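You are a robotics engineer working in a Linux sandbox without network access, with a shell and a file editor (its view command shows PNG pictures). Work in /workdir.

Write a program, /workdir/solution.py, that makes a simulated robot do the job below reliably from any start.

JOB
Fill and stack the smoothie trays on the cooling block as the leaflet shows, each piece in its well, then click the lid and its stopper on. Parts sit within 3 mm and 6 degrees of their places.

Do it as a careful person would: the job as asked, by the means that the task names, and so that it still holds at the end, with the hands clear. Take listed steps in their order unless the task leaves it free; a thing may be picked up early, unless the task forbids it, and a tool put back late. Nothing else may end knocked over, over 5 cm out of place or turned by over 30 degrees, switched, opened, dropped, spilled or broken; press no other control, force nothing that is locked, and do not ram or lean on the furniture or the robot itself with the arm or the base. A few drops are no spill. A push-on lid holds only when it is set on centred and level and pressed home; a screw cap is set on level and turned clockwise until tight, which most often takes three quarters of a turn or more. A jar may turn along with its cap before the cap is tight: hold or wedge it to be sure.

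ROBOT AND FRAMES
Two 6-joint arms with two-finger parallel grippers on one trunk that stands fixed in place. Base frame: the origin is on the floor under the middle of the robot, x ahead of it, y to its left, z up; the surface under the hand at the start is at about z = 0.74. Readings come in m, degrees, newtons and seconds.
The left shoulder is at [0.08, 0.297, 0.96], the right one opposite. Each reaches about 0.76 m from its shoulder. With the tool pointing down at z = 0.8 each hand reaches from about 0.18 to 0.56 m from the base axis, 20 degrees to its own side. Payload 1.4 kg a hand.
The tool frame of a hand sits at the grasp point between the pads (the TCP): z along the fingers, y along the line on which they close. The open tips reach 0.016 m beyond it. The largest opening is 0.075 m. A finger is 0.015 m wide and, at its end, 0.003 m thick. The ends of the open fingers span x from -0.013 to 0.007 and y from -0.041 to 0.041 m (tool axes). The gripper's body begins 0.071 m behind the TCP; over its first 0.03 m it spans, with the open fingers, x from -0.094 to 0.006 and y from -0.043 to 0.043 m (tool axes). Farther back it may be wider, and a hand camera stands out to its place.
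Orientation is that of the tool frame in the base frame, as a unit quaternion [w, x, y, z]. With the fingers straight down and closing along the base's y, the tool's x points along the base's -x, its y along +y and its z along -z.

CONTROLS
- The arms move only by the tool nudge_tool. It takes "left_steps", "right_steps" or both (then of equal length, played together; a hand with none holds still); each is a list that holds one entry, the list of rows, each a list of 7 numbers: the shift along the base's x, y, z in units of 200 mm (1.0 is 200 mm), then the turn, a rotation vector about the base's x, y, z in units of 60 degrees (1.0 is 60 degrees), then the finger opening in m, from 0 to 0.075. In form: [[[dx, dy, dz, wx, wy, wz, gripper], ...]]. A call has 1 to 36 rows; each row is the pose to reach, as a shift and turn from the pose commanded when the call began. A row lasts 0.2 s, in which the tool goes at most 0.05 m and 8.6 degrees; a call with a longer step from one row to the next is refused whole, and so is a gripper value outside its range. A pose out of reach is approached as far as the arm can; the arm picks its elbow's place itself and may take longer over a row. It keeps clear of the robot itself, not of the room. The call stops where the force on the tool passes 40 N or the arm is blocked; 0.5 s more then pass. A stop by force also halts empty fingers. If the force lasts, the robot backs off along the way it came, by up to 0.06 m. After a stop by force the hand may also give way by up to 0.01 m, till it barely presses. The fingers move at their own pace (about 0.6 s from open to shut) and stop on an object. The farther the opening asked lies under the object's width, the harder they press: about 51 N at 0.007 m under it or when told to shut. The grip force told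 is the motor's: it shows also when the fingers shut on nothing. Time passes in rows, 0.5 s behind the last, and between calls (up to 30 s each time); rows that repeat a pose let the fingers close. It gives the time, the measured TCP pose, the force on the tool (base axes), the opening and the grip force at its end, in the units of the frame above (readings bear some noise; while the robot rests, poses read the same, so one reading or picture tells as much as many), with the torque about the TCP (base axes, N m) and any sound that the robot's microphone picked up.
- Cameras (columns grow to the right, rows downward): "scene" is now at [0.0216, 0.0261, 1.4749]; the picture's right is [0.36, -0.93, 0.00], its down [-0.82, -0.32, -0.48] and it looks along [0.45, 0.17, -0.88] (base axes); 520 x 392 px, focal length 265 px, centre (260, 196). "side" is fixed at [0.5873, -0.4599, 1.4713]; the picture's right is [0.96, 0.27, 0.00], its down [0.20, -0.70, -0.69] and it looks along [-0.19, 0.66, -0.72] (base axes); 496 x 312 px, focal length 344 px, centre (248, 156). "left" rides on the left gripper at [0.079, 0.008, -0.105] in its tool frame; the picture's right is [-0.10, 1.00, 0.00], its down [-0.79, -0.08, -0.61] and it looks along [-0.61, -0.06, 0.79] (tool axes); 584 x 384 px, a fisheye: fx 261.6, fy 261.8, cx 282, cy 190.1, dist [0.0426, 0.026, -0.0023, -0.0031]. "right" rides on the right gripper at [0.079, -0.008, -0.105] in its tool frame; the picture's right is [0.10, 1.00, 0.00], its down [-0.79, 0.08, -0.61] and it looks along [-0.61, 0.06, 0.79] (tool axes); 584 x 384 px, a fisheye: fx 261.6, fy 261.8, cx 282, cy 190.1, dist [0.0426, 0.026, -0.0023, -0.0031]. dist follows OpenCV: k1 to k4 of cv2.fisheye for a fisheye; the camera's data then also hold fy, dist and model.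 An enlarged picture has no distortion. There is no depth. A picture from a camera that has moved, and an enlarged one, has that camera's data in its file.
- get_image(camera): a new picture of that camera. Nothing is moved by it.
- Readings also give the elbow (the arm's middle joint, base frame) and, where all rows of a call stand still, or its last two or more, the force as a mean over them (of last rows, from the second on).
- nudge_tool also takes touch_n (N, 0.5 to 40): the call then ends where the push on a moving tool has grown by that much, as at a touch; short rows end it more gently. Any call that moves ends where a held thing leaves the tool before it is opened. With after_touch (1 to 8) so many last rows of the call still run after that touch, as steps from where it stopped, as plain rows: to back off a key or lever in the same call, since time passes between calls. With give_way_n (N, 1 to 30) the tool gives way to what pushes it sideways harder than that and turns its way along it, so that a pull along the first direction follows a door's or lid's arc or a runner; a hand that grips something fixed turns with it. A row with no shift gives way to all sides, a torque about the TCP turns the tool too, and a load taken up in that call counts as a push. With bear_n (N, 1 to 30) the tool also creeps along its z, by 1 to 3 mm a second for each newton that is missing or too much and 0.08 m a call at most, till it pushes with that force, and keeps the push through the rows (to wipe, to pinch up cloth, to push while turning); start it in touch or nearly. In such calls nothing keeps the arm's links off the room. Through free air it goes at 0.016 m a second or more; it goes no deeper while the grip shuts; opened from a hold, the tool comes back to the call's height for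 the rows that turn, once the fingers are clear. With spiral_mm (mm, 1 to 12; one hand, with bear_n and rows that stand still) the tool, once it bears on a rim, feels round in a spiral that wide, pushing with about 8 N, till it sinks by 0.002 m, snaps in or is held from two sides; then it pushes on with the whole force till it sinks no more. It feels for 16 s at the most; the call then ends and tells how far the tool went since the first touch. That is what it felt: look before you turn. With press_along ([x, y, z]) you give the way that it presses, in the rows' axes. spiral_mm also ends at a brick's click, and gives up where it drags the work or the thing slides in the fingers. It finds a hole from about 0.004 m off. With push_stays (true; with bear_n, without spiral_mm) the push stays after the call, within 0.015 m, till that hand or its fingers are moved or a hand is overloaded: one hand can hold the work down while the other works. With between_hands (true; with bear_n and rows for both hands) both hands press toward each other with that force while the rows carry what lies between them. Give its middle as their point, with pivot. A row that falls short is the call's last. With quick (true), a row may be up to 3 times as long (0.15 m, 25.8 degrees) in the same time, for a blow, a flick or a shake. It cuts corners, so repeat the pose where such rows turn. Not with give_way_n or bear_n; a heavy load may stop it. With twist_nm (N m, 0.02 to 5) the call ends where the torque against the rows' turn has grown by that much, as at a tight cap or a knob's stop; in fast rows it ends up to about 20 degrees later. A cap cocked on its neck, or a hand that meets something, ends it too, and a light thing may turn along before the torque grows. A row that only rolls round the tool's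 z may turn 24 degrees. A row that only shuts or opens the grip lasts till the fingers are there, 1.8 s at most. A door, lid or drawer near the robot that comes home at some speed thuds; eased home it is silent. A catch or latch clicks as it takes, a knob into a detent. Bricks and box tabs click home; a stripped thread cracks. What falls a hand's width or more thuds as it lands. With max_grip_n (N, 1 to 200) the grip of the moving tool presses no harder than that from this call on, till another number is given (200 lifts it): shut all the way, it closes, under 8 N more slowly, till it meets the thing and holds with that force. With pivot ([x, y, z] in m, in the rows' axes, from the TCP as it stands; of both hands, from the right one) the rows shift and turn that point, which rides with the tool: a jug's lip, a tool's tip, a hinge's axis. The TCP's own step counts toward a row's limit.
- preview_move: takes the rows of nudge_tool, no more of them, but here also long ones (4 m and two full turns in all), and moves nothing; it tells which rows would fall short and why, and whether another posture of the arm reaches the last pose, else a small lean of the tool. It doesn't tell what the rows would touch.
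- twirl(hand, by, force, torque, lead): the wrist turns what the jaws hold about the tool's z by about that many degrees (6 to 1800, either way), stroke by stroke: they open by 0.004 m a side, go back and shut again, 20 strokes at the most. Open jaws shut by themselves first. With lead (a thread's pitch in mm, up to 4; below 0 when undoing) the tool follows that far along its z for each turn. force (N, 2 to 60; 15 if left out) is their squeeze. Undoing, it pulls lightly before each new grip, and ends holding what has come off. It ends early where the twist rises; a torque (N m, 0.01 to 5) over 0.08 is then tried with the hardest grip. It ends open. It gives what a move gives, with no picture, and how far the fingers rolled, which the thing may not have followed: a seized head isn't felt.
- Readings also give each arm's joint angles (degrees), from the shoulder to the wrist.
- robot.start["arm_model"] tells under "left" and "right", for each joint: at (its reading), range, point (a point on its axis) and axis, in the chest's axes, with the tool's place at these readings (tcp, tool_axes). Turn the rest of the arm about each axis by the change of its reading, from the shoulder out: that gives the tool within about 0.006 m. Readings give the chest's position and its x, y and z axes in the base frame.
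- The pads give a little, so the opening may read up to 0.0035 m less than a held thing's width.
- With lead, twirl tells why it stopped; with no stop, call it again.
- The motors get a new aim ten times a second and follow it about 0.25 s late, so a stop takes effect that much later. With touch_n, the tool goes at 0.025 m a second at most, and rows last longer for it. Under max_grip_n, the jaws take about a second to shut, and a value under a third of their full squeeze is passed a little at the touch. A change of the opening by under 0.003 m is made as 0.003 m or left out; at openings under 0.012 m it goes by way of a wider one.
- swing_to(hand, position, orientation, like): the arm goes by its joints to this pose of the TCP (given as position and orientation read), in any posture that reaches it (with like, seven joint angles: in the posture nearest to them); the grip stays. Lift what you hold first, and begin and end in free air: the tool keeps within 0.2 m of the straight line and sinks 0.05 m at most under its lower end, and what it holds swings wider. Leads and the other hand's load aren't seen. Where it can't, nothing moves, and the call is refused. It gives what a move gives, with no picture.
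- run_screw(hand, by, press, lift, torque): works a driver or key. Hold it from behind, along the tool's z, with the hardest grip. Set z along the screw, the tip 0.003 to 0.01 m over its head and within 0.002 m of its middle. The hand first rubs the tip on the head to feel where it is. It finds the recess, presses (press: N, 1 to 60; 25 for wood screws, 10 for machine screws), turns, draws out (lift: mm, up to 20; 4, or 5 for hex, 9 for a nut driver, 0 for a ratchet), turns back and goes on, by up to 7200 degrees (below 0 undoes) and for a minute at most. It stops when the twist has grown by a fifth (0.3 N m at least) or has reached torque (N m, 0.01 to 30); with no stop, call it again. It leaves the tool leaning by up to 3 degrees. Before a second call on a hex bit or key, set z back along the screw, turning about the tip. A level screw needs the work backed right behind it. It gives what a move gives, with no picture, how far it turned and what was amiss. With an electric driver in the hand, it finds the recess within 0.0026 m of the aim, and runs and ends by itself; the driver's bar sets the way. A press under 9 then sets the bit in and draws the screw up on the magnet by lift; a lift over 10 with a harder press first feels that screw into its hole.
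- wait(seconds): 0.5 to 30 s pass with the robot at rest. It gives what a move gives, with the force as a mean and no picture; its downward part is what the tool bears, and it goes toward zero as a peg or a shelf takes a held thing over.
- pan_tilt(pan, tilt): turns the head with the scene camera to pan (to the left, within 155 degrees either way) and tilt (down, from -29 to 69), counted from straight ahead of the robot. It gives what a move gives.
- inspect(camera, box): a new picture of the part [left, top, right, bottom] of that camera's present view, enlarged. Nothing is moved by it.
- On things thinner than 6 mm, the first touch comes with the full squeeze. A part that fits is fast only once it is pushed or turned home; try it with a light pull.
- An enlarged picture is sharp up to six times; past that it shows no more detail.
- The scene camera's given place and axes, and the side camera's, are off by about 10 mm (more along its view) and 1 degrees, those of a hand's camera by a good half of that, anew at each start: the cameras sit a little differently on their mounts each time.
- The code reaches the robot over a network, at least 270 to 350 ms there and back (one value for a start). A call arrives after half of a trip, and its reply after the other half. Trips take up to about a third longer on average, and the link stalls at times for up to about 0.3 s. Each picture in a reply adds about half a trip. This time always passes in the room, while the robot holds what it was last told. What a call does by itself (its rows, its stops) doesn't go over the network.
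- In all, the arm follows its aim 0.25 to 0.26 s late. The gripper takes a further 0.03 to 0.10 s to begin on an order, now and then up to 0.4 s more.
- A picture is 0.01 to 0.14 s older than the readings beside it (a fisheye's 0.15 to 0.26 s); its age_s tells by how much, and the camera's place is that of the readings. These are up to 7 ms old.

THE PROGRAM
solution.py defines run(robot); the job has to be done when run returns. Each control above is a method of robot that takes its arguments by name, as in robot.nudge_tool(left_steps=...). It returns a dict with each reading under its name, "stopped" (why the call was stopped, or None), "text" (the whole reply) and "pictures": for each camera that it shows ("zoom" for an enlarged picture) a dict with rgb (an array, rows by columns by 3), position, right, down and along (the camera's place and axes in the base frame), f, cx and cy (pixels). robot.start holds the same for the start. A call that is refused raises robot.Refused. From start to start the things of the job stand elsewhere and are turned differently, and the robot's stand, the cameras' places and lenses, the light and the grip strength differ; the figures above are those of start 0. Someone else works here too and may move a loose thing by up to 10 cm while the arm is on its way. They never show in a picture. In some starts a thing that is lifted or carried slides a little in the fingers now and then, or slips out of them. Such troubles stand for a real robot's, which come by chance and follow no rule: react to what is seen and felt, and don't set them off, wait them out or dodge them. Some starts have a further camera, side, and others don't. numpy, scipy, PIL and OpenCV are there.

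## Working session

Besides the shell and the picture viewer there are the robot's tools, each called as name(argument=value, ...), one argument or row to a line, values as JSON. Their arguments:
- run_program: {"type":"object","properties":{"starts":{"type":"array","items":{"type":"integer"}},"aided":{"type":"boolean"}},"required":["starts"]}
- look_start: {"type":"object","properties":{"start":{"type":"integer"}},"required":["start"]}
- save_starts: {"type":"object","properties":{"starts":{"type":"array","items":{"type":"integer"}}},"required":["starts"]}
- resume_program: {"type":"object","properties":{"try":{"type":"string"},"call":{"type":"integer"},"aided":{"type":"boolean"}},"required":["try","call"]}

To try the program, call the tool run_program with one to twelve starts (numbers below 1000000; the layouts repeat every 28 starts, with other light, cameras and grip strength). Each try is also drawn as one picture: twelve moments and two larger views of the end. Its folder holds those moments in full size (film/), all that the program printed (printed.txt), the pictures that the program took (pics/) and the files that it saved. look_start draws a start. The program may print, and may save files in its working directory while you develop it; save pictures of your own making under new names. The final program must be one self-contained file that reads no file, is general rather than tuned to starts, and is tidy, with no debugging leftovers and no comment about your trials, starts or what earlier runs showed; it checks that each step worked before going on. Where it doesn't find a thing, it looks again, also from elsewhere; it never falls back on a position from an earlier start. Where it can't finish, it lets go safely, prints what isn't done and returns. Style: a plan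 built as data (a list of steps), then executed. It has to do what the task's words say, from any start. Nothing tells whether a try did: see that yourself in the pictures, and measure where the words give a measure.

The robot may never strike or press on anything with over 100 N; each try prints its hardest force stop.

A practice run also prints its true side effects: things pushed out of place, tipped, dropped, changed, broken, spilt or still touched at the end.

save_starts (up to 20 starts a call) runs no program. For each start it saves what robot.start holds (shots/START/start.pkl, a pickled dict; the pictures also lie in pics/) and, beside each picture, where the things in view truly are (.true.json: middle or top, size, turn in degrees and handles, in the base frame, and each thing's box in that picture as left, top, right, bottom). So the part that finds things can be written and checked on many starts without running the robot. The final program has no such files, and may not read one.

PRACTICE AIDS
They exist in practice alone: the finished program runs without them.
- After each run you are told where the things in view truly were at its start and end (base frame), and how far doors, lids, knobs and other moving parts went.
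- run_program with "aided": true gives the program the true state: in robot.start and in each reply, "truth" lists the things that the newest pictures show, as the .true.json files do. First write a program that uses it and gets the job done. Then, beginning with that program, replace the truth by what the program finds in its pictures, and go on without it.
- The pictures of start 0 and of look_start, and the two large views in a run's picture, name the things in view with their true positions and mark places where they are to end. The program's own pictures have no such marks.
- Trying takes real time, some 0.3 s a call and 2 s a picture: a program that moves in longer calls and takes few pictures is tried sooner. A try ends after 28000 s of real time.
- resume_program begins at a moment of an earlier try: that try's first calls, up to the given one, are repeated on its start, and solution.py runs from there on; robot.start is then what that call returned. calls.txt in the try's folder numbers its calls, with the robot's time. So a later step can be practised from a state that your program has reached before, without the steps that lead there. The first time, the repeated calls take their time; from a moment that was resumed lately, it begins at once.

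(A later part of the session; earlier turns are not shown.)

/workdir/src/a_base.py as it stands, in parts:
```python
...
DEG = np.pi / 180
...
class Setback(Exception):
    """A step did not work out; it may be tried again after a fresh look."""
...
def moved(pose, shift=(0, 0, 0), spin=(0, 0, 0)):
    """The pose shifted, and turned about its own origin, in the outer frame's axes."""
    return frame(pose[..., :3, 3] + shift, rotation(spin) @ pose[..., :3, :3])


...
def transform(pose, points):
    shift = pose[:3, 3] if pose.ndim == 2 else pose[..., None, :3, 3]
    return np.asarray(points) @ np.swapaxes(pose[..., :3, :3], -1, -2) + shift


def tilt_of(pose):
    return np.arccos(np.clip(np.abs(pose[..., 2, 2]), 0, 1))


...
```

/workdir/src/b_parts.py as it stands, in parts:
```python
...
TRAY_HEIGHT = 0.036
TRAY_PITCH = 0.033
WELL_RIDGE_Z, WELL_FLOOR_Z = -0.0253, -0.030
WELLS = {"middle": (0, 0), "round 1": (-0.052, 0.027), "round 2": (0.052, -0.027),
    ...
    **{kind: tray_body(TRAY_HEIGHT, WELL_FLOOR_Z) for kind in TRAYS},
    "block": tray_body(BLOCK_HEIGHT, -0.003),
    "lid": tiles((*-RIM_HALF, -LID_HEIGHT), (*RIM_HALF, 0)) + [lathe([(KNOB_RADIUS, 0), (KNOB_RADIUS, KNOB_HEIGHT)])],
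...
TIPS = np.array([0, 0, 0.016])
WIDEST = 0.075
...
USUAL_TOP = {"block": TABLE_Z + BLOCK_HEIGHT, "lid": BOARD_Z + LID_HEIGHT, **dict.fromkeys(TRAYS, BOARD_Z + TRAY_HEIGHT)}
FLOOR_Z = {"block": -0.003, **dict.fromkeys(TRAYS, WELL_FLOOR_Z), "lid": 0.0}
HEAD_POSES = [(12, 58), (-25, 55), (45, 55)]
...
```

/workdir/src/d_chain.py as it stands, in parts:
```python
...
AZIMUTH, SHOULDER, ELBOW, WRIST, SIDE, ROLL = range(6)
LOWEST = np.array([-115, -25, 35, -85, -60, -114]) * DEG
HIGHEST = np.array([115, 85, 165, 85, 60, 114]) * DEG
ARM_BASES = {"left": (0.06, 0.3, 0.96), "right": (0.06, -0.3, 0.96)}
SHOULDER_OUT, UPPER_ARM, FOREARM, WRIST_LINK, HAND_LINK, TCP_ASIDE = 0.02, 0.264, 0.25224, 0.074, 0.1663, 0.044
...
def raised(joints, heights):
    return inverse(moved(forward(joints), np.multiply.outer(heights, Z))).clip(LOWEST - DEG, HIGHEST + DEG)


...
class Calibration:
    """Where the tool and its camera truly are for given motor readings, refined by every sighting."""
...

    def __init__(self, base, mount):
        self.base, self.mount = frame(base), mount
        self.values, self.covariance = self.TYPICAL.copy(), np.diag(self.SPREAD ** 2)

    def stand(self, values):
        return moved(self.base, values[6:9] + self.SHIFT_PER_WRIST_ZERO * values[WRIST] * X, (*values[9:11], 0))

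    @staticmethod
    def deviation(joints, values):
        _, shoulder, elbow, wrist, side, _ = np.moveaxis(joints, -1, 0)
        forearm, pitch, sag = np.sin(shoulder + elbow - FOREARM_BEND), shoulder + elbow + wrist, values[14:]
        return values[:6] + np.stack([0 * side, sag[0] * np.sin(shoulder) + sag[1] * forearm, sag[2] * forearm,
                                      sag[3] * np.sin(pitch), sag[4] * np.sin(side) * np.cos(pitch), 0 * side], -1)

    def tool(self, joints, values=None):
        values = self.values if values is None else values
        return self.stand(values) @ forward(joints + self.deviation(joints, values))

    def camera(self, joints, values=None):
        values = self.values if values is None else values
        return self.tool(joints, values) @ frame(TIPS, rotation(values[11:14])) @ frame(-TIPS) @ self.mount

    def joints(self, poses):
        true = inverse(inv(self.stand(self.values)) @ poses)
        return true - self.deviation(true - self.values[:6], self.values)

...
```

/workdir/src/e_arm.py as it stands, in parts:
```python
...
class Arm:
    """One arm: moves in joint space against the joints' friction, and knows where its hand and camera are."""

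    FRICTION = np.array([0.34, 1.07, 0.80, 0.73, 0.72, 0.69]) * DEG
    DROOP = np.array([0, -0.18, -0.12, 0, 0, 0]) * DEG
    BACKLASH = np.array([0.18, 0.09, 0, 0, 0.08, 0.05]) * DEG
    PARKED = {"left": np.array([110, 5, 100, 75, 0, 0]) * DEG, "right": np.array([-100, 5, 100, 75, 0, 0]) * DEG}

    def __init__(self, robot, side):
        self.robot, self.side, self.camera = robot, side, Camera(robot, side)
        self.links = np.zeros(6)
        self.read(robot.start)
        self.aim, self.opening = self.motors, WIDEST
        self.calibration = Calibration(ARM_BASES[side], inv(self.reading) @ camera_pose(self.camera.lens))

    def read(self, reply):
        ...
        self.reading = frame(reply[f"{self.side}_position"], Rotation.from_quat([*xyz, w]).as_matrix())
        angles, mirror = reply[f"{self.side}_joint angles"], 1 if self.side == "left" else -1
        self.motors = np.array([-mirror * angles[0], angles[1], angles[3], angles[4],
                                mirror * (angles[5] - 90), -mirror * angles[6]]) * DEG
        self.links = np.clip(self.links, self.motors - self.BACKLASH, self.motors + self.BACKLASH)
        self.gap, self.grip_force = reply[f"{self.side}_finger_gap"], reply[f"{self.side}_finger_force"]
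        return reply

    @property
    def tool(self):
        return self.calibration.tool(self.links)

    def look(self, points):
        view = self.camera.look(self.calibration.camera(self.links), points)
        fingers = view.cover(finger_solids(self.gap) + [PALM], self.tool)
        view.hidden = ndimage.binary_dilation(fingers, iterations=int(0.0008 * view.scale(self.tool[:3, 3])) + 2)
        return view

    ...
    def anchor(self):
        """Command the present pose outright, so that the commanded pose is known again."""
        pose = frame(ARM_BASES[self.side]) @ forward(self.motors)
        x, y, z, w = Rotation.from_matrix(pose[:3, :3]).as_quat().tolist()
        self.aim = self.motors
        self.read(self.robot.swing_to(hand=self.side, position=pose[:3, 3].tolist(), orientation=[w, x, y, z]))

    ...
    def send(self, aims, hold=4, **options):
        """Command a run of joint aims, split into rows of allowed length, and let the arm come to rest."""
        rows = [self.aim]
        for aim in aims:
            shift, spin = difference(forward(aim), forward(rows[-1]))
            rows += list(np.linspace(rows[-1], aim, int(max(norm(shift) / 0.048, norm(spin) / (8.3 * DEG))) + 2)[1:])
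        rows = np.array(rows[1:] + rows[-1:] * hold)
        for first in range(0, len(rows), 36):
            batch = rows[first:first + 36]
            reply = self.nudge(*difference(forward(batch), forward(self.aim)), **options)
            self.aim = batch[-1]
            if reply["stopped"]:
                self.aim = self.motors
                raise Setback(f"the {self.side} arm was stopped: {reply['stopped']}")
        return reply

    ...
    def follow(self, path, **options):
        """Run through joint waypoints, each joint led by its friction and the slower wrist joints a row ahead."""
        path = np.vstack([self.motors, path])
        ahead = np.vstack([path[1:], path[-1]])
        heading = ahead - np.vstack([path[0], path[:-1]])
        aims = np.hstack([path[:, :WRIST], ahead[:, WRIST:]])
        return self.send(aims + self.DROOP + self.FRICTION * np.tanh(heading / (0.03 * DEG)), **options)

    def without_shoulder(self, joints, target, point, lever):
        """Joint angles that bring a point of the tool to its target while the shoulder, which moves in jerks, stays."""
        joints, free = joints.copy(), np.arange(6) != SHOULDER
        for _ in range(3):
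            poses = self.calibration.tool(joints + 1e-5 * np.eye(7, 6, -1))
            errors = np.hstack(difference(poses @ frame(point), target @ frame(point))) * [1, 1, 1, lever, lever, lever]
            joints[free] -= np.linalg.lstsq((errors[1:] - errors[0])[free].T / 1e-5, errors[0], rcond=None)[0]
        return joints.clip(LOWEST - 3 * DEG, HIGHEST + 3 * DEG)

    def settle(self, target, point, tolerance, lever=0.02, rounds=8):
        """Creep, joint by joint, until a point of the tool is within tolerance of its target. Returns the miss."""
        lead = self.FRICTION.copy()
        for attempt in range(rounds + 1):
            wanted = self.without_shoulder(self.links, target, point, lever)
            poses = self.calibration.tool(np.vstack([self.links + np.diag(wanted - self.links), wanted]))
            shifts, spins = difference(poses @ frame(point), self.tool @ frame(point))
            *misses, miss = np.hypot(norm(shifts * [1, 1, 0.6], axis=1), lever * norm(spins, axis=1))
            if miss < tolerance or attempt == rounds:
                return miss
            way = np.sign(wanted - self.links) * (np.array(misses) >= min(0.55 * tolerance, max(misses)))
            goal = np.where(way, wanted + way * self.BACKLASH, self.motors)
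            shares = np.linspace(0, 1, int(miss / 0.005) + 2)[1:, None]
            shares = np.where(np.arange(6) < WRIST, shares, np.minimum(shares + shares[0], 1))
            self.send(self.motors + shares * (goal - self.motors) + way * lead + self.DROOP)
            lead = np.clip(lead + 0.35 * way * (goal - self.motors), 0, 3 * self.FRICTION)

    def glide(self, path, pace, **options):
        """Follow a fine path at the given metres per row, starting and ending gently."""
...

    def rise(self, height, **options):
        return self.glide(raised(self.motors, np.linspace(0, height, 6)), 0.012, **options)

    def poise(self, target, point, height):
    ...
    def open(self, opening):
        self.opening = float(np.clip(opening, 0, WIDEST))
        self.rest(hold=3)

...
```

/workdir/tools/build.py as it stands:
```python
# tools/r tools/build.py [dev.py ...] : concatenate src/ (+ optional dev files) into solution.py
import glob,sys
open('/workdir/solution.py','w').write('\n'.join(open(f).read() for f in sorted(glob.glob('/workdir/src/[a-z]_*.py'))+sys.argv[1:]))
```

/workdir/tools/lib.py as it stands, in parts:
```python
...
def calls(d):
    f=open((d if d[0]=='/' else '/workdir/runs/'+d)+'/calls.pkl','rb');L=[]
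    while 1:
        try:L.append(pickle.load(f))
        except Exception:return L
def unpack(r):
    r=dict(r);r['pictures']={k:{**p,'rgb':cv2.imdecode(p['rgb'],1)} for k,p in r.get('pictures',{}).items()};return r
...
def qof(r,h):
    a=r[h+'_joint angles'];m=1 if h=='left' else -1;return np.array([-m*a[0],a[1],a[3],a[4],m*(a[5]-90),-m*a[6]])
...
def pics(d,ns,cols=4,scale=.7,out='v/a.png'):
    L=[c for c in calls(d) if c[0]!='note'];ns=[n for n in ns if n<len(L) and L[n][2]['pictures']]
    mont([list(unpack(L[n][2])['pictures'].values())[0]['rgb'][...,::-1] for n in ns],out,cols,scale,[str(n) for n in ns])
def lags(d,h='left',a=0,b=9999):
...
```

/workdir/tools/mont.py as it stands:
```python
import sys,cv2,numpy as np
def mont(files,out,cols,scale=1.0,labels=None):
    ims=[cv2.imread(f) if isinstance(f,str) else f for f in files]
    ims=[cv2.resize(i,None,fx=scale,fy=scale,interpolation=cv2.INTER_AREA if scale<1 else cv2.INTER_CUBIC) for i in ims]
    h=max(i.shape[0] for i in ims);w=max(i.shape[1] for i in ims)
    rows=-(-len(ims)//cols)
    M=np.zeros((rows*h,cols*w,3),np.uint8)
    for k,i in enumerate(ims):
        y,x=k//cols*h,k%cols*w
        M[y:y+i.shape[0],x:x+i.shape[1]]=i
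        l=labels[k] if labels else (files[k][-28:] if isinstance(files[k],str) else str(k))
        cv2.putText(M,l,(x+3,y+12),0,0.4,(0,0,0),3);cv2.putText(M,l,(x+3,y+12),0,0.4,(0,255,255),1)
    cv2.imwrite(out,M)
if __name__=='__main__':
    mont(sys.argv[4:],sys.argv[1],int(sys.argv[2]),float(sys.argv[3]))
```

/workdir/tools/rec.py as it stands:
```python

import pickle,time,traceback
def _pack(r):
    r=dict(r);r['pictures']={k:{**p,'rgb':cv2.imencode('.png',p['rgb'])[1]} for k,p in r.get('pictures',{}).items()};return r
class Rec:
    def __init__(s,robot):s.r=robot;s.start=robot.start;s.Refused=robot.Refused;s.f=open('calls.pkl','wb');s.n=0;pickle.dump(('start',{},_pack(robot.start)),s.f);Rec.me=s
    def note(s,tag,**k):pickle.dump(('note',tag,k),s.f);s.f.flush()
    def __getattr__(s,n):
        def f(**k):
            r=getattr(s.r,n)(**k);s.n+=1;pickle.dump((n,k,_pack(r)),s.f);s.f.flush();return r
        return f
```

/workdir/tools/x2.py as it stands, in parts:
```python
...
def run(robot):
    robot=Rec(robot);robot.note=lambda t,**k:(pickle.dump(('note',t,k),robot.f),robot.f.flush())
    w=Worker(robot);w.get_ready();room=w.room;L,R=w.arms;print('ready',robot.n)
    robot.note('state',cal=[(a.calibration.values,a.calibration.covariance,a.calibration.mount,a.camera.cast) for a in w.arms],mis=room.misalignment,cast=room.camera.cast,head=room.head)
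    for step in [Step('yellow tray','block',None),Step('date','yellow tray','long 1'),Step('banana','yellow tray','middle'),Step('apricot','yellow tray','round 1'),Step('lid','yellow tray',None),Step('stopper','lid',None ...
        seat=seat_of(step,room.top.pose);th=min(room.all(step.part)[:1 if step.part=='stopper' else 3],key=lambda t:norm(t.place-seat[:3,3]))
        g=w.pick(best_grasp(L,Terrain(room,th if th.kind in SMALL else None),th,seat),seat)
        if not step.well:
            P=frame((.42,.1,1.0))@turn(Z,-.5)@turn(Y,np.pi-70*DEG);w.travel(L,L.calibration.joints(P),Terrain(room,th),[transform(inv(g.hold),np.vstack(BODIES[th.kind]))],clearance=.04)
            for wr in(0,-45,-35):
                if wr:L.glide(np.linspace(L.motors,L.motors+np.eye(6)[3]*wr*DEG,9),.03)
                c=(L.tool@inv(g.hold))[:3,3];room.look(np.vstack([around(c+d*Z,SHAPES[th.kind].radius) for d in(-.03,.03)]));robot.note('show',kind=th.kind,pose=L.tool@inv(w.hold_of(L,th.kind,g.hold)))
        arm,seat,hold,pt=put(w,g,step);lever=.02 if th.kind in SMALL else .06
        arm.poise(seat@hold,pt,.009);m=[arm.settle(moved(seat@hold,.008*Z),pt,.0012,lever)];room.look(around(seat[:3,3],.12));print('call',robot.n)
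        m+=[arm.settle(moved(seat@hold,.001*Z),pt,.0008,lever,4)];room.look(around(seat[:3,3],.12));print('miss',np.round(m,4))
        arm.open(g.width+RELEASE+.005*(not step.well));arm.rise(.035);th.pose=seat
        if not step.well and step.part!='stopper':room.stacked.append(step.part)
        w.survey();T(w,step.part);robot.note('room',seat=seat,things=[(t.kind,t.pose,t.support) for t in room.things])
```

View /workdir/v/a.png

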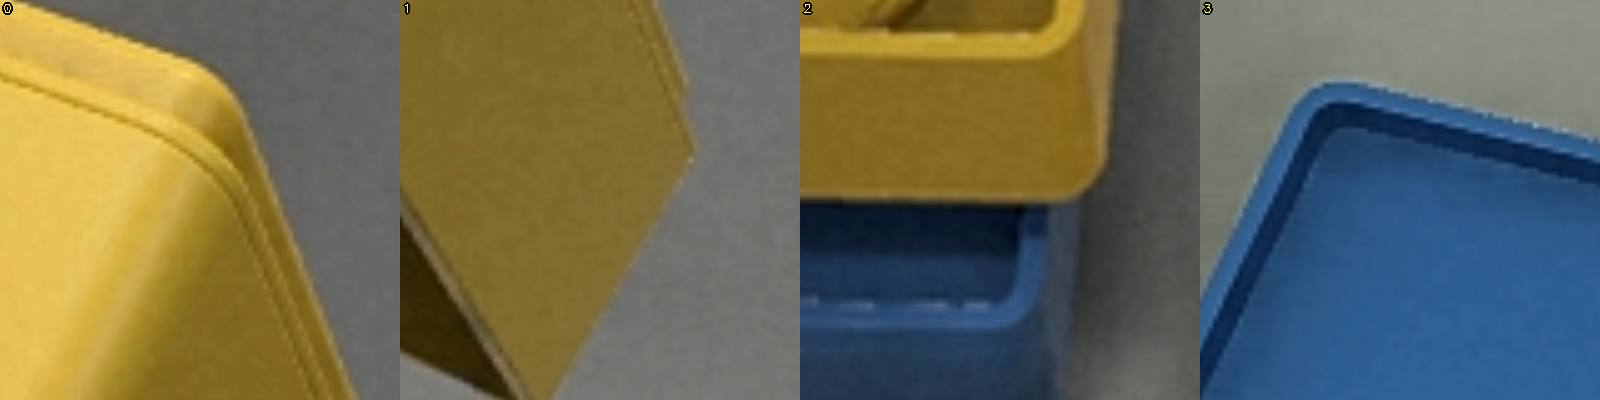

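```bash
cd /workdir; python3 - <<'E'
p='src/b_parts.py';s=open(p).read()
s=s.replace("TRAY_PITCH = 0.033","TRAY_PITCH = 0.031").replace("-0.0253, -0.030","-0.0253, -0.029").replace('"block": -0.003,','"block": -0.0055,').replace("BLOCK_HEIGHT, -0.003)","BLOCK_HEIGHT, -0.0055)")
open(p,'w').write(s)
p='src/e_arm.py';s=open(p).read()
s=s.replace('''    FRICTION = np.array([0.34, 1.07, 0.80, 0.73, 0.72, 0.69]) * DEG
''','')
s=s.replace('''    @property
    def tool(self):''','''    @staticmethod
    def friction(joints):
        """How far each joint's aim has to lead it; the shoulder's share grows with its load."""
        load = np.sin(joints[..., SHOULDER, None]).clip(0) * (np.arange(6) == SHOULDER)
        return (np.array([0.34, 0.75, 0.80, 0.73, 0.72, 0.69]) + 1.0 * load) * DEG

    @property
    def tool(self):''')
s=s.replace("        for aim in aims:\n","        for aim in np.clip(aims, LOWEST - SPARE, HIGHEST + SPARE):\n")
s=s.replace('''            if reply["stopped"]:
                self.aim = self.motors
                raise Setback(f"the {self.side} arm was stopped: {reply['stopped']}")''','''            if reply["stopped"] or "out of reach" in reply["text"]:
                self.anchored = False
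                raise Setback(f"the {self.side} arm did not get there: {reply['stopped'] or 'out of reach'}")''')
s=s.replace("self.aim, self.opening = self.motors, WIDEST","self.aim, self.anchored, self.opening = self.motors, False, WIDEST")
s=s.replace("        self.aim = self.motors\n        self.read(self.robot.swing_to","        self.aim, self.anchored = self.motors, True\n        self.read(self.robot.swing_to")
s=s.replace('''        return self.send(aims + self.DROOP + self.FRICTION * np.tanh(heading / (0.03 * DEG)), **options)''','''        lead = self.friction(path) * np.tanh(heading / (0.03 * DEG))
        lead[:2, SHOULDER] *= 1.3
        return self.send(aims + self.DROOP + lead, **options)''')
s=s.replace("joints.clip(LOWEST - 3 * DEG, HIGHEST + 3 * DEG)","joints.clip(LOWEST - SPARE + DEG, HIGHEST + SPARE - DEG)")
s=s.replace("lead = self.FRICTION.copy()","lead = self.friction(self.motors)").replace("0, 3 * self.FRICTION)","0, 3 * self.friction(goal))")
s=s.replace('''    def rise(self, height, **options):
        return self.glide(raised(self.motors, np.linspace(0, height, 6)), 0.012, **options)
''','''    def rise(self, height):
        """Lift the fingertips straight up by a little."""
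        self.glide([self.without_shoulder(self.motors, moved(self.tool, height * Z), TIPS, 0.02)], 0.008, hold=2)
''')
open(p,'w').write(s)
p='src/d_chain.py';s=open(p).read()
s=s.replace("ARM_BASES =","SPARE = np.array([5, 5, 9, 2.3, 5, 3]) * DEG\nARM_BASES =",1)
open(p,'w').write(s)
p='tools/x2.py';s=open(p).read()
s=s.replace("if not step.well:\n            P","if step.part in('lid','stopper'):\n            P").replace("(0,-45,-35)","(0,-45,-22)").replace("arm.rise(.035)","arm.rise(.018)")
open(p,'w').write(s)
E
tools/r tools/build.py tools/rec.py tools/x2.py
```

```text
(no output)
```

run_program(
  starts=[8,12],
  aided=true,
)

```text
start 8: the program ran to its end; ended at 480 s after 247 calls; force stops 0; side effects: none; picture: runs/014_start8/film.png
truly, at the start (base frame, m): cooling block middle [0.426, 0.282, 0.755], turned 100.0 degrees; yellow freezer tray middle [0.475, 0.67, 0.768], turned -90.0 degrees; banana round middle [0.332, -0.037, 0.76], turned 10.0 degrees; banana round middle [0.329, 0.021, 0.76], turned 13.0 degrees; banana round middle [0.332, 0.078, 0.76], turned 11.0 degrees; large date middle [0.384, 0.02, 0.758], turned -8.0 degrees; large date middle [0.385, 0.077, 0.758], turned 0.0 degrees; green freezer tray middle [0.332, 0.494, 0.768], turned 0.0 degrees; banana round middle [0.332, 0.132, 0.76], turned 11.0 degrees; dried apricot middle [0.277, 0.019, 0.758], turned -10.0 degrees; banana round middle [0.438, -0.083, 0.76], turned 79.0 degrees; brazil nut middle [0.385, -0.09, 0.758], turned -1.0 degrees; brazil nut middle [0.386, -0.038, 0.758], turned 1.0 degrees; pink freezer tray middle [0.297, 0.706, 0.768], turned -72.0 degrees; dried apricot middle [0.225, 0.063, 0.753], turned 84.0 degrees; banana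 round middle [0.214, -0.037, 0.755], turned 39.0 degrees
truly, at the end (base frame, m): cooling block middle [0.426, 0.282, 0.755], turned 100.0 degrees; yellow freezer tray middle [0.425, 0.282, 0.783], turned 100.0 degrees; banana round middle [0.332, -0.036, 0.76], turned 10.0 degrees; banana round middle [0.329, 0.022, 0.76], turned 13.0 degrees; banana round middle [0.425, 0.282, 0.782], turned 25.0 degrees; large date middle [0.384, 0.02, 0.758], turned -8.0 degrees; large date middle [0.385, 0.077, 0.758], turned 0.0 degrees; green freezer tray middle [0.332, 0.494, 0.768], turned 0.0 degrees; banana round middle [0.332, 0.132, 0.76], turned 11.0 degrees; dried apricot middle [0.277, 0.02, 0.758], turned -10.0 degrees; banana round middle [0.438, -0.083, 0.76], turned 79.0 degrees; brazil nut middle [0.385, -0.09, 0.758], turned -1.0 degrees; brazil nut middle [0.385, -0.038, 0.758], turned 0.0 degrees; pink freezer tray middle [0.297, 0.706, 0.768], turned -72.0 degrees; dried apricot middle [0.225, 0.063, 0.753], turned 84.0 degrees; banana round middle [0.214, -0.037, 0.755], turned 39.0 degrees
ready 43
yellow tray gap 0.0025 54.6 hold [ 2.7  0.   2.  -0.  -0.3 -0. ]
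call 60
miss [0.0008 0.0005]
date gap 0.0186 5.7 hold [-0.5 -0.3  0.6  0.8 -0.3 -0.2]
call 91
miss [0.0005 0.0003]
banana gap 0.0293 3.3 hold [-0.9  0.4  0.3 -0.9 -3.3 -0. ]
call 119
miss [0.0005 0.0008]
apricot gap 0.0298 3.2 hold [-0.4  0.5 -0.1 -2.5 -2.2 -0.6]
call 150
miss [0.001  0.0004]
lid gap 0.037 42.4 hold [ 0.1  0.2 -0.4 -0.6 -0.3  0.2]
call 190
miss [0.0002 0.0005]
stopper gap 0.0129 22.9 hold [ 0.6 -0.  -0.8 -0.3 -1.2  1. ]
call 232
miss [0.0006 0.0029]

start 12: the program ran to its end; ended at 513 s after 263 calls; force stops 0; side effects: none; picture: runs/014_start12/film.png
truly, at the start (base frame, m): cooling block middle [0.331, 0.264, 0.755], turned 177.0 degrees; yellow freezer tray middle [0.464, 0.644, 0.768], turned -92.0 degrees; banana round middle [0.332, -0.037, 0.76], turned 10.0 degrees; banana round middle [0.272, -0.092, 0.76], turned 165.0 degrees; banana round middle [0.332, 0.078, 0.76], turned 11.0 degrees; large date middle [0.384, 0.02, 0.758], turned -8.0 degrees; large date middle [0.39, 0.086, 0.758], turned 129.0 degrees; green freezer tray middle [0.403, 0.443, 0.768], turned -9.0 degrees; banana round middle [0.332, 0.132, 0.76], turned 11.0 degrees; dried apricot middle [0.277, 0.019, 0.758], turned -10.0 degrees; banana round middle [0.221, -0.005, 0.755], turned 133.0 degrees; brazil nut middle [0.569, -0.129, 0.749], turned 56.0 degrees; brazil nut middle [0.386, -0.038, 0.758], turned 1.0 degrees; pink freezer tray middle [0.304, 0.648, 0.768], turned -92.0 degrees; dried apricot middle [0.274, 0.076, 0.758], turned -18.0 degrees; banana round middle [0.276, -0.034, 0.76], turned -11.0 degrees
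truly, at the end (base frame, m): cooling block middle [0.331, 0.264, 0.755], turned 177.0 degrees; yellow freezer tray middle [0.332, 0.264, 0.783], turned 177.0 degrees; banana round middle [0.332, -0.037, 0.76], turned 10.0 degrees; banana round middle [0.272, -0.092, 0.76], turned 165.0 degrees; banana round middle [0.332, 0.078, 0.76], turned 11.0 degrees; large date middle [0.384, 0.02, 0.758], turned -8.0 degrees; large date middle [0.39, 0.086, 0.758], turned 129.0 degrees; green freezer tray middle [0.403, 0.443, 0.768], turned -9.0 degrees; banana round middle [0.332, 0.132, 0.76], turned 11.0 degrees; dried apricot middle [0.277, 0.019, 0.758], turned -10.0 degrees; banana round middle [0.337, 0.263, 0.784], turned 51.0 degrees; brazil nut middle [0.569, -0.129, 0.749], turned 56.0 degrees; brazil nut middle [0.386, -0.038, 0.758], turned 1.0 degrees; pink freezer tray middle [0.304, 0.648, 0.768], turned -92.0 degrees; dried apricot middle [0.274, 0.076, 0.758], turned -18.0 degrees; banana round middle [0.276, -0.034, 0.76], turned -11.0 degrees
ready 43
yellow tray gap 0.0023 58.4 hold [-0.2  0.   0.1 -0.3  0.4 -0.2]
call 66
miss [0.0007 0.0009]
date gap 0.0185 6.9 hold [ 2.6 -0.2 -0.2  0.7  0.2 -0.2]
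call 98
miss [0.0012 0.0037]
banana gap 0.0281 7.7 hold [ 0.6 -0.9  0.9  0.4  2.7 -0.8]
call 134
miss [0.0074 0.0114]
apricot gap 0.0294 7.1 hold [ 0.2 -1.5  0.4 -1.5 -1.   1.1]
call 161
miss [0.001  0.0036]
lid gap 0.0361 39.9 hold [ 0.1  0.3 -1.  -0.1  0.3  0. ]
call 203
miss [0.0012 0.0007]
stopper gap 0.0129 23.1 hold [ 0.   0.1  0.9  0.2  0.  -0.2]
call 249
miss [0.0034 0.0057]
```

```bash
cd /workdir; tools/r <<'E'
from lib import *
np.set_printoptions(precision=1)
for n,k,d,l,e,r in lags('014_start12','left',82,142):print(n,k,d.round(0),'q',qof(r,'left'),'lag',l,'F',np.round(r['left_contact_force']),r['left_finger_force'],[l for l in r['text'].split('\n') if not l.startswith(('left_','right_','chest','head','time','left joints'))])
pics('014_start8',[*range(172,184),*range(190,196),*range(214,226),*range(232,247)],5,.6)
E
```

```text
83 23 [  6. -15.  33.] q [-32.6  29.9 108.9  35.3   0.   61.3] lag [-0.5 -1.6  0.6 -0.4  0.8  0.8] F [ 4. -2. -1.] 0.0 []
85 9 [ -3.  -3. -28.] q [-33.2  34.4 106.   36.5   0.1  60.6] lag [-0.4  1.3 -1.1  0.6  0.7 -0.8] F [-2.  2.  0.] 0.0 []
86 7 [ -3.  -1. -14.] q [-33.3  34.4 111.1  28.6   0.1  60.6] lag [-0.4 -0.2  0.4 -0.8  0.  -0. ] F [ 2. -1.  2.] 0.1 []
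87 5 [ 7. -2.  5.] q [-33.2  34.4 111.1  28.6   0.2  60.6] lag [-0.1 -0.2 -1.1 -0.  -0.1 -0. ] F [-1. -1. -2.] 0.0 []
88 5 [-1. -2. -0.] q [-33.1  34.3 110.6  28.6  -0.1  60.7] lag [-0.1 -0.1 -0.7 -0.  -0.8 -0.1] F [-2.  0. -0.] 0.0 []
89 5 [-7.  8. -4.] q [-33.1  34.4 110.6  28.6   0.   60.6] lag [-0.  -0.3  0.8 -0.  -0.1  0.1] F [ 1. -1. -1.] 0.0 []
90 5 [-1.  1. -1.] q [-33.1  34.4 111.1  28.6   0.   60.6] lag [-0.  -0.2  0.4  0.   0.  -0. ] F [ 0. -1. -0.] 0.2 []
91 10 [ 3. -2.  2.] q [-33.1  34.4 111.1  28.7   0.   60.6] lag [-0.  -0.2 -0.1 -0.1  0.  -0. ] F [-2.  1. -0.] 7.3 []
92 7 [ 2. -1. 22.] q [-33.2  34.3 105.7  37.6   0.1  60.2] lag [-0.2 -0.1 -1.   0.5  0.8 -0.8] F [-2.  1. -0.] 6.9 []
94 22 [-10. 158.  42.] q [ -2.4  23.2 111.8  39.7  -0.1   5. ] lag [ 0.4 -1.3  0.4  0.4 -0.3 -0.7] F [ 2. -0. -1.] 7.0 []
96 10 [ -1.  -2. -42.] q [ -2.3  24.1 117.9  28.5  -0.5   5.6] lag [ 0.1  1.1  0.8 -0.6 -0.7  0.7] F [-0.  0.  2.] 7.3 []
97 5 [3. 4. 5.] q [ -2.3  24.  118.3  28.1  -0.3   5.5] lag [ 0.5 -0.1  1.  -1.  -0.2  0.1] F [ 0. -1.  0.] 8.3 []
99 5 [-0. -3. -6.] q [ -2.   23.9 120.   26.2  -0.8   5.5] lag [ 0.2 -0.1  1.2 -2.3 -0.5 -0. ] F [1. 0. 5.] 6.9 []
100 5 [ 1. -1. -0.] q [ -2.5  23.5 120.6  25.6  -0.5   5.4] lag [-0.3  0.2  0.8 -2.3  0.7  0.1] F [3. 1. 5.] 6.8 []
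101 5 [ 1. -1.  0.] q [ -2.4  23.2 121.   25.1  -0.6   5.5] lag [-0.1  0.1  1.  -2.8  0.1 -0.1] F [2. 0. 7.] 7.1 []
102 5 [1. 0. 0.] q [ -2.4  23.1 121.2  24.9  -0.6   5.5] lag [-0.  -0.1  1.3 -3.5  0.  -0. ] F [2. 1. 6.] 7.4 []
104 4 [-5.  0.  5.] q [ -2.4  22.8 121.1  25.1  -0.9   5.4] lag [-0.   0.1 -0.  -0.2  0.3  0.1] F [1. 0. 0.] 0.1 []
105 7 [ 3.  1. 21.] q [ -2.2  22.7 116.8  32.5  -1.    5.5] lag [-0.  -0.1 -1.3  0.9  0.3  0.2] F [-3. -0. -1.] 0.0 []
106 22 [-410.  246.  168.] q [109.9   5.  100.2  75.1   0.   -0.1] lag [ 0.4 -1.  -1.1  0.6  0.4 -0.6] F [-0. -0. -2.] 0.1 []
113 31 [ 240. -570. -192.] q [-54.6  40.   94.7  47.2 -11.7 -44.7] lag [-0.4  1.4  0.7 -0.4 -0.9 -0.6] F [-0. -0.  1.] 0.1 []
115 10 [  2.   7. -21.] q [-56.6  47.7  87.6  53.9  -7.2 -42.6] lag [-0.5  1.5 -1.   0.9  0.6  0.7] F [-2.  2.  0.] 0.2 []
116 7 [ -3.  -2. -13.] q [-56.8  47.7  92.2  47.4  -7.1 -42.8] lag [-0.5 -0.2  0.1 -0.4 -0.1  0.2] F [ 1. -1.  0.] 0.1 []
117 5 [ 2. -3.  5.] q [-56.8  47.7  92.1  47.5  -7.1 -42.8] lag [-0.6 -0.2 -1.2  0.9  0.  -0. ] F [-1.  2. -1.] 0.0 []
118 5 [ 0. -1.  1.] q [-56.8  47.7  91.6  47.8  -7.1 -42.8] lag [-0.6 -0.2 -0.9  0.7  0.  -0. ] F [-0.  2. -1.] 0.2 []
119 5 [-2.  2. -3.] q [-56.9  47.7  91.6  47.8  -7.1 -42.8] lag [-0.6 -0.2 -0.1  0.   0.  -0. ] F [ 0.  0. -1.] 0.0 []
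120 10 [3. 2. 0.] q [-56.8  47.6  91.7  47.8  -7.1 -42.8] lag [-0.1 -0.1 -0.2  0.   0.  -0. ] F [-1.  1. -0.] 7.3 []
121 7 [ 2. -1. 23.] q [-56.5  47.5  87.   55.   -7.3 -42.2] lag [ 0.1 -0.1 -0.6  0.4 -0.7  0.8] F [-2.  3. -0.] 7.7 []
123 21 [103. 276.  33.] q [-37.7  32.3 117.3  50.8  29.2  53.9] lag [ 0.3  1.2  0.2 -0.3  1.1  0.5] F [-1.  0.  1.] 4.7 []
125 10 [  7.  -6. -31.] q [-38.6  40.1 113.8  51.3  33.6  50.4] lag [ 0.   2.5 -0.3 -3.1 -0.8 -0. ] F [-3. -0.  9.] 3.7 []
126 6 [-6.  6.  1.] q [-38.5  38.9 115.3  49.1  33.6  51.5] lag [ 0.9  1.   1.4 -2.9 -2.6  1.4] F [ 0. -4. 10.] 4.5 []
127 6 [ 0. -1. -2.] q [-38.4  37.7 116.8  47.   33.6  52.6] lag [ 1.   1.   1.1 -2.8 -3.5  1.3] F [ 1. -5.  9.] 4.9 []
128 6 [-0. -1. -2.] q [-38.2  36.6 118.   45.1  33.1  53.4] lag [ 1.1  0.9  1.2 -2.7 -4.1  1.5] F [ 0. -4.  8.] 4.6 []
129 6 [1. 0. 0.] q [-37.8  35.3 119.4  43.2  32.2  54.9] lag [ 0.9  1.1  1.  -2.4 -3.5  0.9] F [-1. -3.  8.] 5.0 []
130 6 [-1.  0.  1.] q [-37.5  34.2 120.4  41.7  31.7  55.2] lag [ 0.7  0.9  1.3 -2.4 -3.3 -0.3] F [ 2. -4.  8.] 4.1 []
131 6 [ 0. -3.  1.] q [-37.7  33.5 121.3  40.3  31.4  57.1] lag [ 0.2  0.5  1.6 -2.3 -3.3  0.4] F [ 3. -3.  8.] 4.5 []
132 6 [-2. -0.  0.] q [-37.8  32.7 122.2  39.2  31.4  57.1] lag [ 0.1  0.6  1.6 -2.  -3.4 -0. ] F [ 3. -2.  7.] 4.3 []
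133 6 [-1. -0.  0.] q [-37.9  32.  123.   38.2  31.4  57. ] lag [ 0.1  0.5  1.7 -1.9 -3.7  0.1] F [ 3. -2.  7.] 4.5 []
135 6 [ 4.  5. -0.] q [-37.6  30.9 124.4  36.1  31.4  59.1] lag [ 0.8  0.9  1.7 -2.1 -2.9  0.5] F [ 2. -5.  9.] 3.8 []
136 7 [-2.  0. -2.] q [-37.3  29.3 126.3  33.4  30.7  60.2] lag [ 0.8  1.4  1.3 -1.2 -3.3  0.1] F [ 1. -4. 10.] 3.9 []
137 7 [-1. -0. -1.] q [-37.   28.  127.6  31.6  29.8  60.9] lag [ 0.8  1.1  1.8 -1.3 -3.5  0.5] F [ 3. -4. 10.] 3.9 []
138 7 [-1.  1.  0.] q [-36.7  26.6 129.   29.6  29.   62.1] lag [ 0.8  1.2  2.  -0.9 -3.2  0.3] F [ 1. -4. 10.] 4.3 []
140 4 [16. -7. 16.] q [-36.7  26.4 128.9  29.9  29.4  62.2] lag [-0.   0.  -0.  -0.3 -0.4 -0.1] F [ 1. -1.  1.] 0.0 []
141 7 [ 3. -3. 22.] q [-37.1  26.5 124.5  38.   29.9  59.8] lag [-0.5 -0.3 -0.5  0.3  1.2 -0.7] F [-0.  2. -1.] 0.1 []
142 34 [-362.  301.  163.] q [109.8   5.2 100.1  75.2   0.1  -0. ] lag [ 0.5 -1.2 -1.   0.5 -0.8 -0.7] F [ 1.  0. -2.] 0.0 []
```

View /workdir/v/a.png

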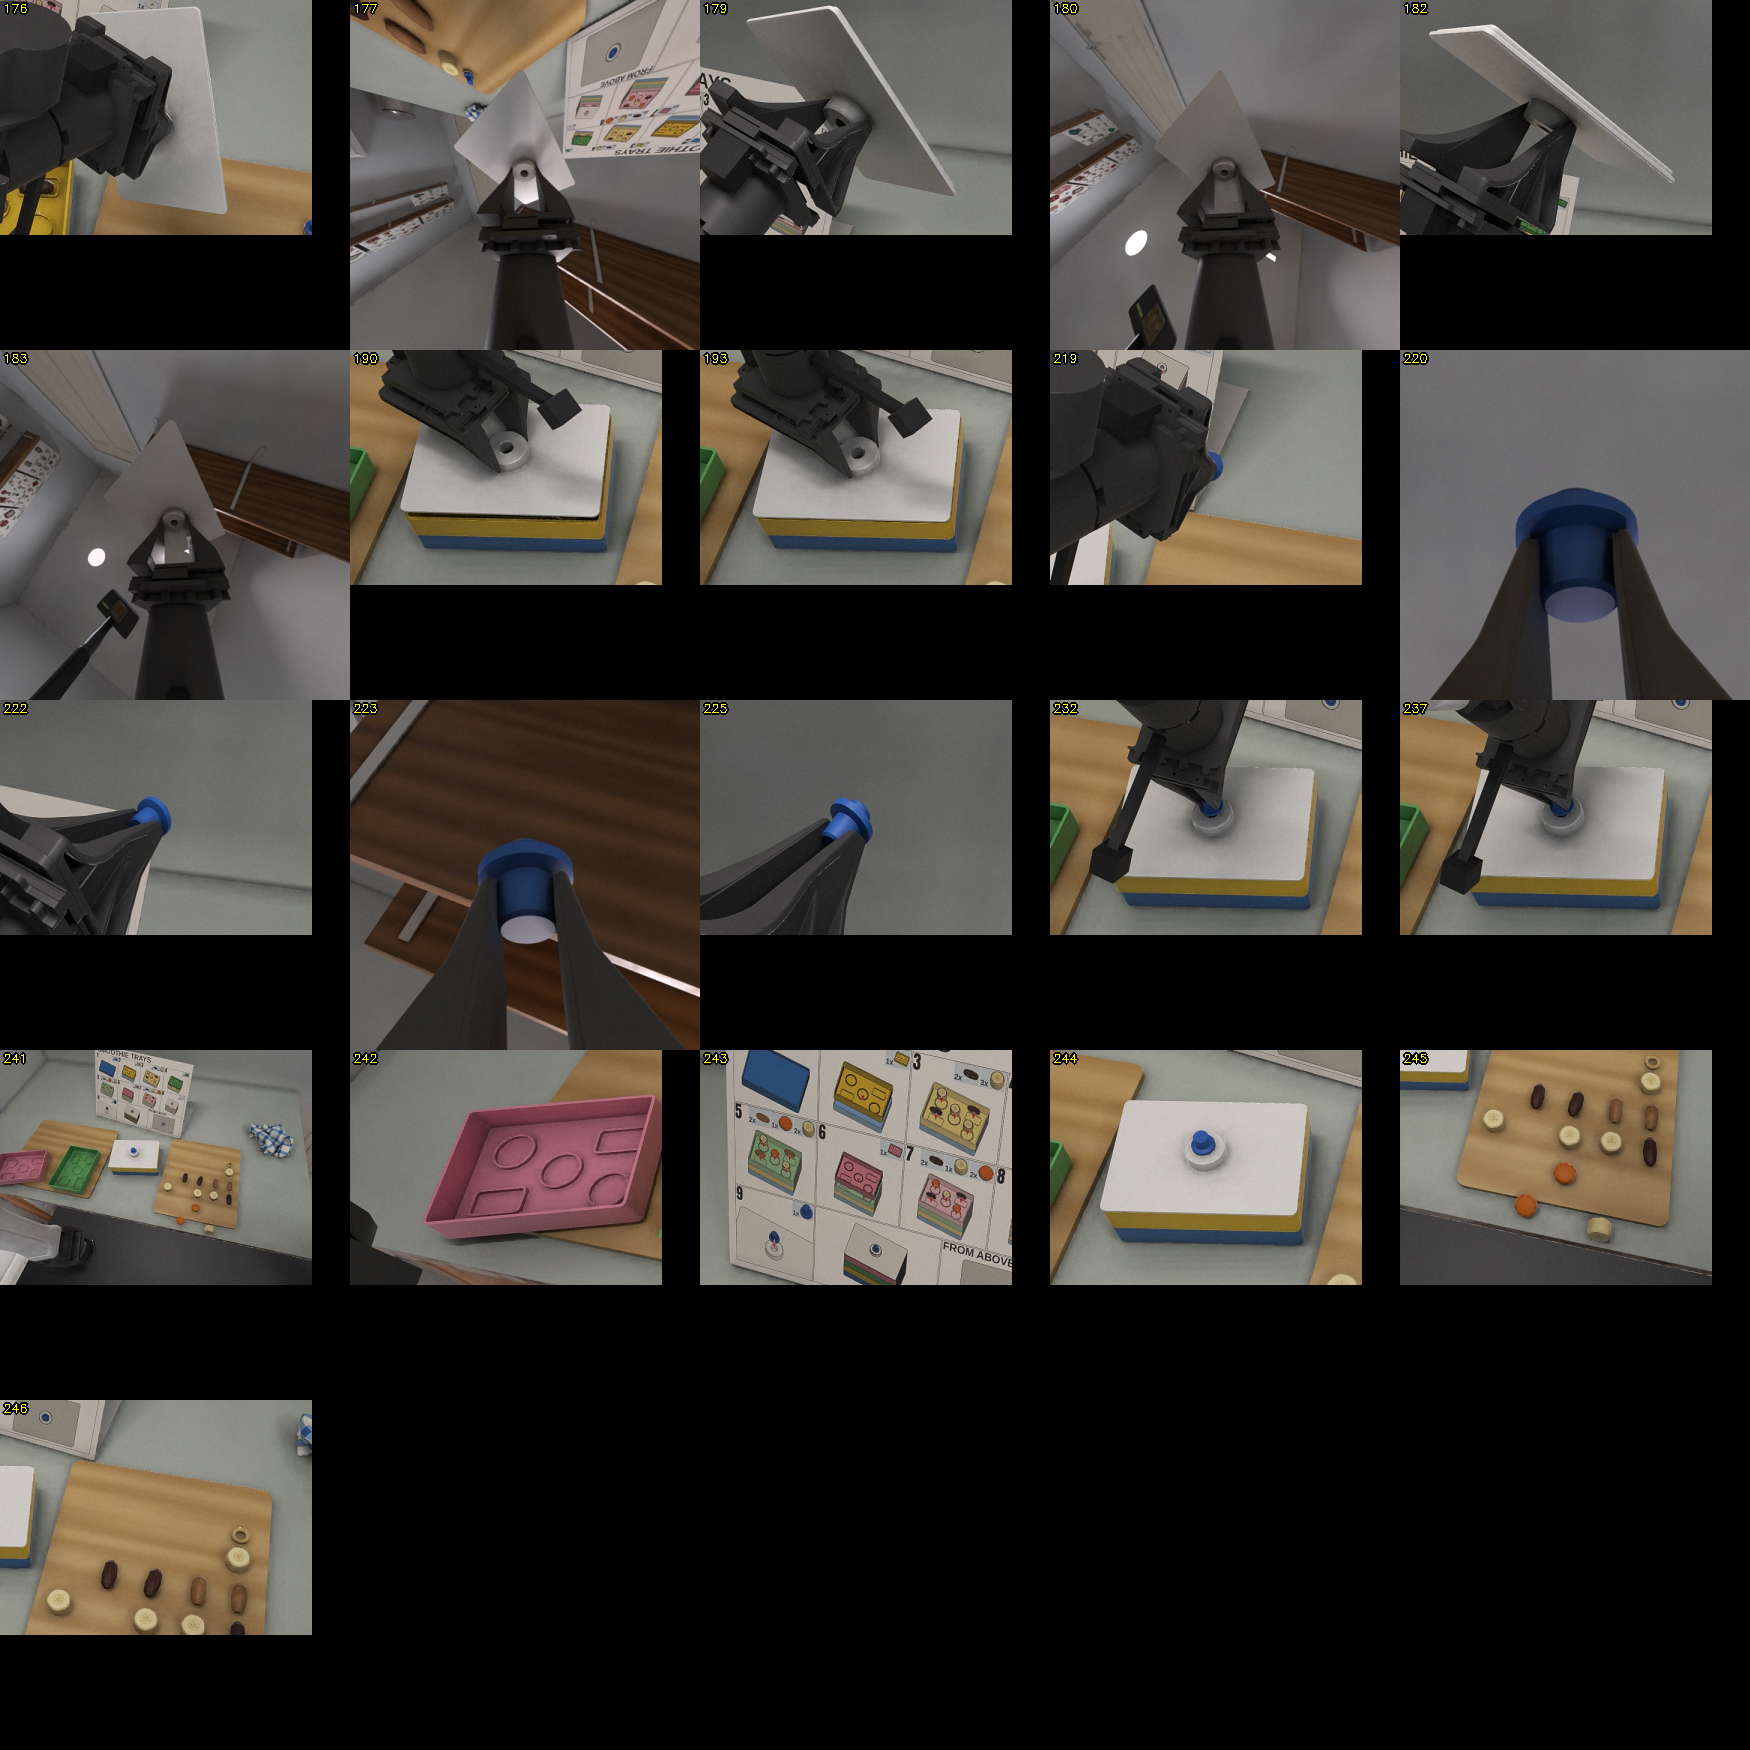

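```bash
cd /workdir; tools/r <<'E'
from lib import *
np.set_printoptions(precision=1)
for d in('014_start8','014_start12'):
    A=calls(d);st=[c[2] for c in A if c[1]=='state'][0];print(d,[np.r_[c[0][:6]/DEG,c[0][6:9]*1e3] for c in st['cal']])
    for c in A:
        if c[1]=='room':
            print('seat',c[2]['seat'][:3,3]*1e3,*[f"| {k[:6]} {p[:3,3]*1e3} {tilt_of(p)/DEG:.1f} {s:.2f}" for k,p,s in c[2]['things'] if norm(p[:2,3]-c[2]['seat'][:2,3])<.12 and p[2,3]>.765][:4])
E
```

```text
014_start8 [array([ -0.7,   0. ,  -0. ,  -0.8,   2.8,   0.2,   5.3, -10. ,   0.2]), array([-0.3, -0. , -0. , -0.2, -0.9,  2.4,  1.3, -1.7,  0.2])]
seat [429.8 275.3 801.3] | yellow [428.8 275.2 801.6] 0.3 0.85
seat [466.1 231.  780.6] | yellow [428.8 275.2 801.6] 0.3 0.85 | date [461.3 231.6 783.9] 74.8 0.94
seat [428.7 275.1 782.6] | yellow [428.8 275.2 801.6] 0.3 0.85 | banana [428.8 274.9 782.7] 2.9 0.97 | date [461.4 231.6 783.9] 67.8 0.95
seat [446.1 331.1 780.3] | yellow [429.  275.4 801.3] 0.2 0.85 | banana [428.8 275.  782.6] 2.8 0.98 | aprico [443.2 330.5 782.1] 6.5 0.96 | date [462.8 232.4 781.6] 17.9 0.94
seat [429.  275.4 805.3] | lid [428.2 276.  804. ] 0.2 0.93
seat [428.2 276.1 818. ] | lid [428.8 276.  804. ] 0.2 0.93 | stoppe [430.7 277.7 816.4] 1.2 0.95
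014_start12 [array([-0.8,  0.2, -0.2,  5.7, -0.3, -4.2, -0.1,  7.6, -1. ]), array([ 0.5,  0. ,  0. ,  1.5, -2.5, -1.4, -0.7,  4.8,  0.3])]
seat [333.4 263.7 800.6] | yellow [332.3 263.9 801.3] 0.2 0.84
seat [383.9 289.7 780.1] | yellow [332.4 264.4 801.2] 0.1 0.84 | date [379.6 288.4 782. ] 12.8 0.97
seat [332.4 264.4 782.2] | yellow [332.4 264.4 801.2] 0.1 0.84 | banana [340.4 263.4 782.1] 13.8 0.97 | date [379.8 289.4 780.2] 0.0 0.92
seat [282.1 294.5 780.3] | yellow [332.3 263.8 801.2] 0.1 0.84 | aprico [284.  293.7 780.1] 0.0 1.02 | date [379.6 287.  783.2] 71.8 0.99 | banana [339.8 262.9 782.3] 12.7 0.97
seat [332.3 263.8 805.2] | lid [332.3 262.5 803.3] 0.0 0.93
seat [332.3 262.6 817.3] | lid [334.1 264.7 803.4] 0.0 0.92
```

```bash
cd /workdir; tools/r <<'E'
from lib import *
np.set_printoptions(precision=1);ims=[];LL=[]
for d,ns in(('014_start8',[91,94,159]),('014_start12',[98,103,134,172])):
    A=calls(d);L=[c for c in A if c[0]!='note'];st=[c[2] for c in A if c[1]=='state'][0]
    for n in ns:
        while L[n][0]!='inspect' or L[n][2]['pictures']['zoom']['f']<1000:n+=1
        ims.append(unpack(L[n][2])['pictures']['zoom']['rgb'][40:340,60:460,::-1]);LL.append(f'{d} {n}')
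    cal=Calibration(ARM_BASES['left'],st['cal'][0][2]);cal.values=st['cal'][0][0]
for n in(91,97,99,102,120,125,138):
    T=cal.tool(qof(L[n][2],'left')*DEG);print(n,transform(T,[0,0,.012])*1e3,tilt_of(T)/DEG,T[:3,0],T[:3,1],transform(T,[.079,0,-.115])*1e3)
ims.append(unpack(L[95][2])['pictures']['zoom']['rgb'][::2,::2,::-1]);LL.append('95');mont(ims,'v/a.png',4,1,LL)
E
```

```text
91 [382.4 152.6 756.9] 0.09282412238206571 [ 0.  1. -0.] [ 1. -0. -0.] [382.9 231.7 883.9]
97 [382.3 290.1 789. ] 3.826760628299686 [-1.   0.1 -0.1] [ 0.1  1.  -0. ] [295.5 298.3 910.6]
99 [378.8 290.2 783.7] 4.254989619089525 [-1.   0.1 -0.1] [ 0.1  1.  -0. ] [291.4 299.2 904.7]
102 [378.1 288.9 783.5] 5.066093233392846 [-1.   0.1 -0.1] [ 0.1  1.  -0. ] [288.9 298.  903.1]
120 [221.3  -3.5 754.4] 14.640808092914536 [-1.   0.2  0.2] [0.2 1.  0.1] [173.3  -7.5 896. ]
125 [335.1 263.8 805.7] 43.87908549990698 [0.1 0.7 0.7] [ 1.  -0.1 -0. ] [338.9 232.5 951.9]
138 [341.2 260.6 792.9] 30.323610645414977 [0.1 0.9 0.5] [ 1.  -0.2  0.1] [328.5 268.  941.7]
```

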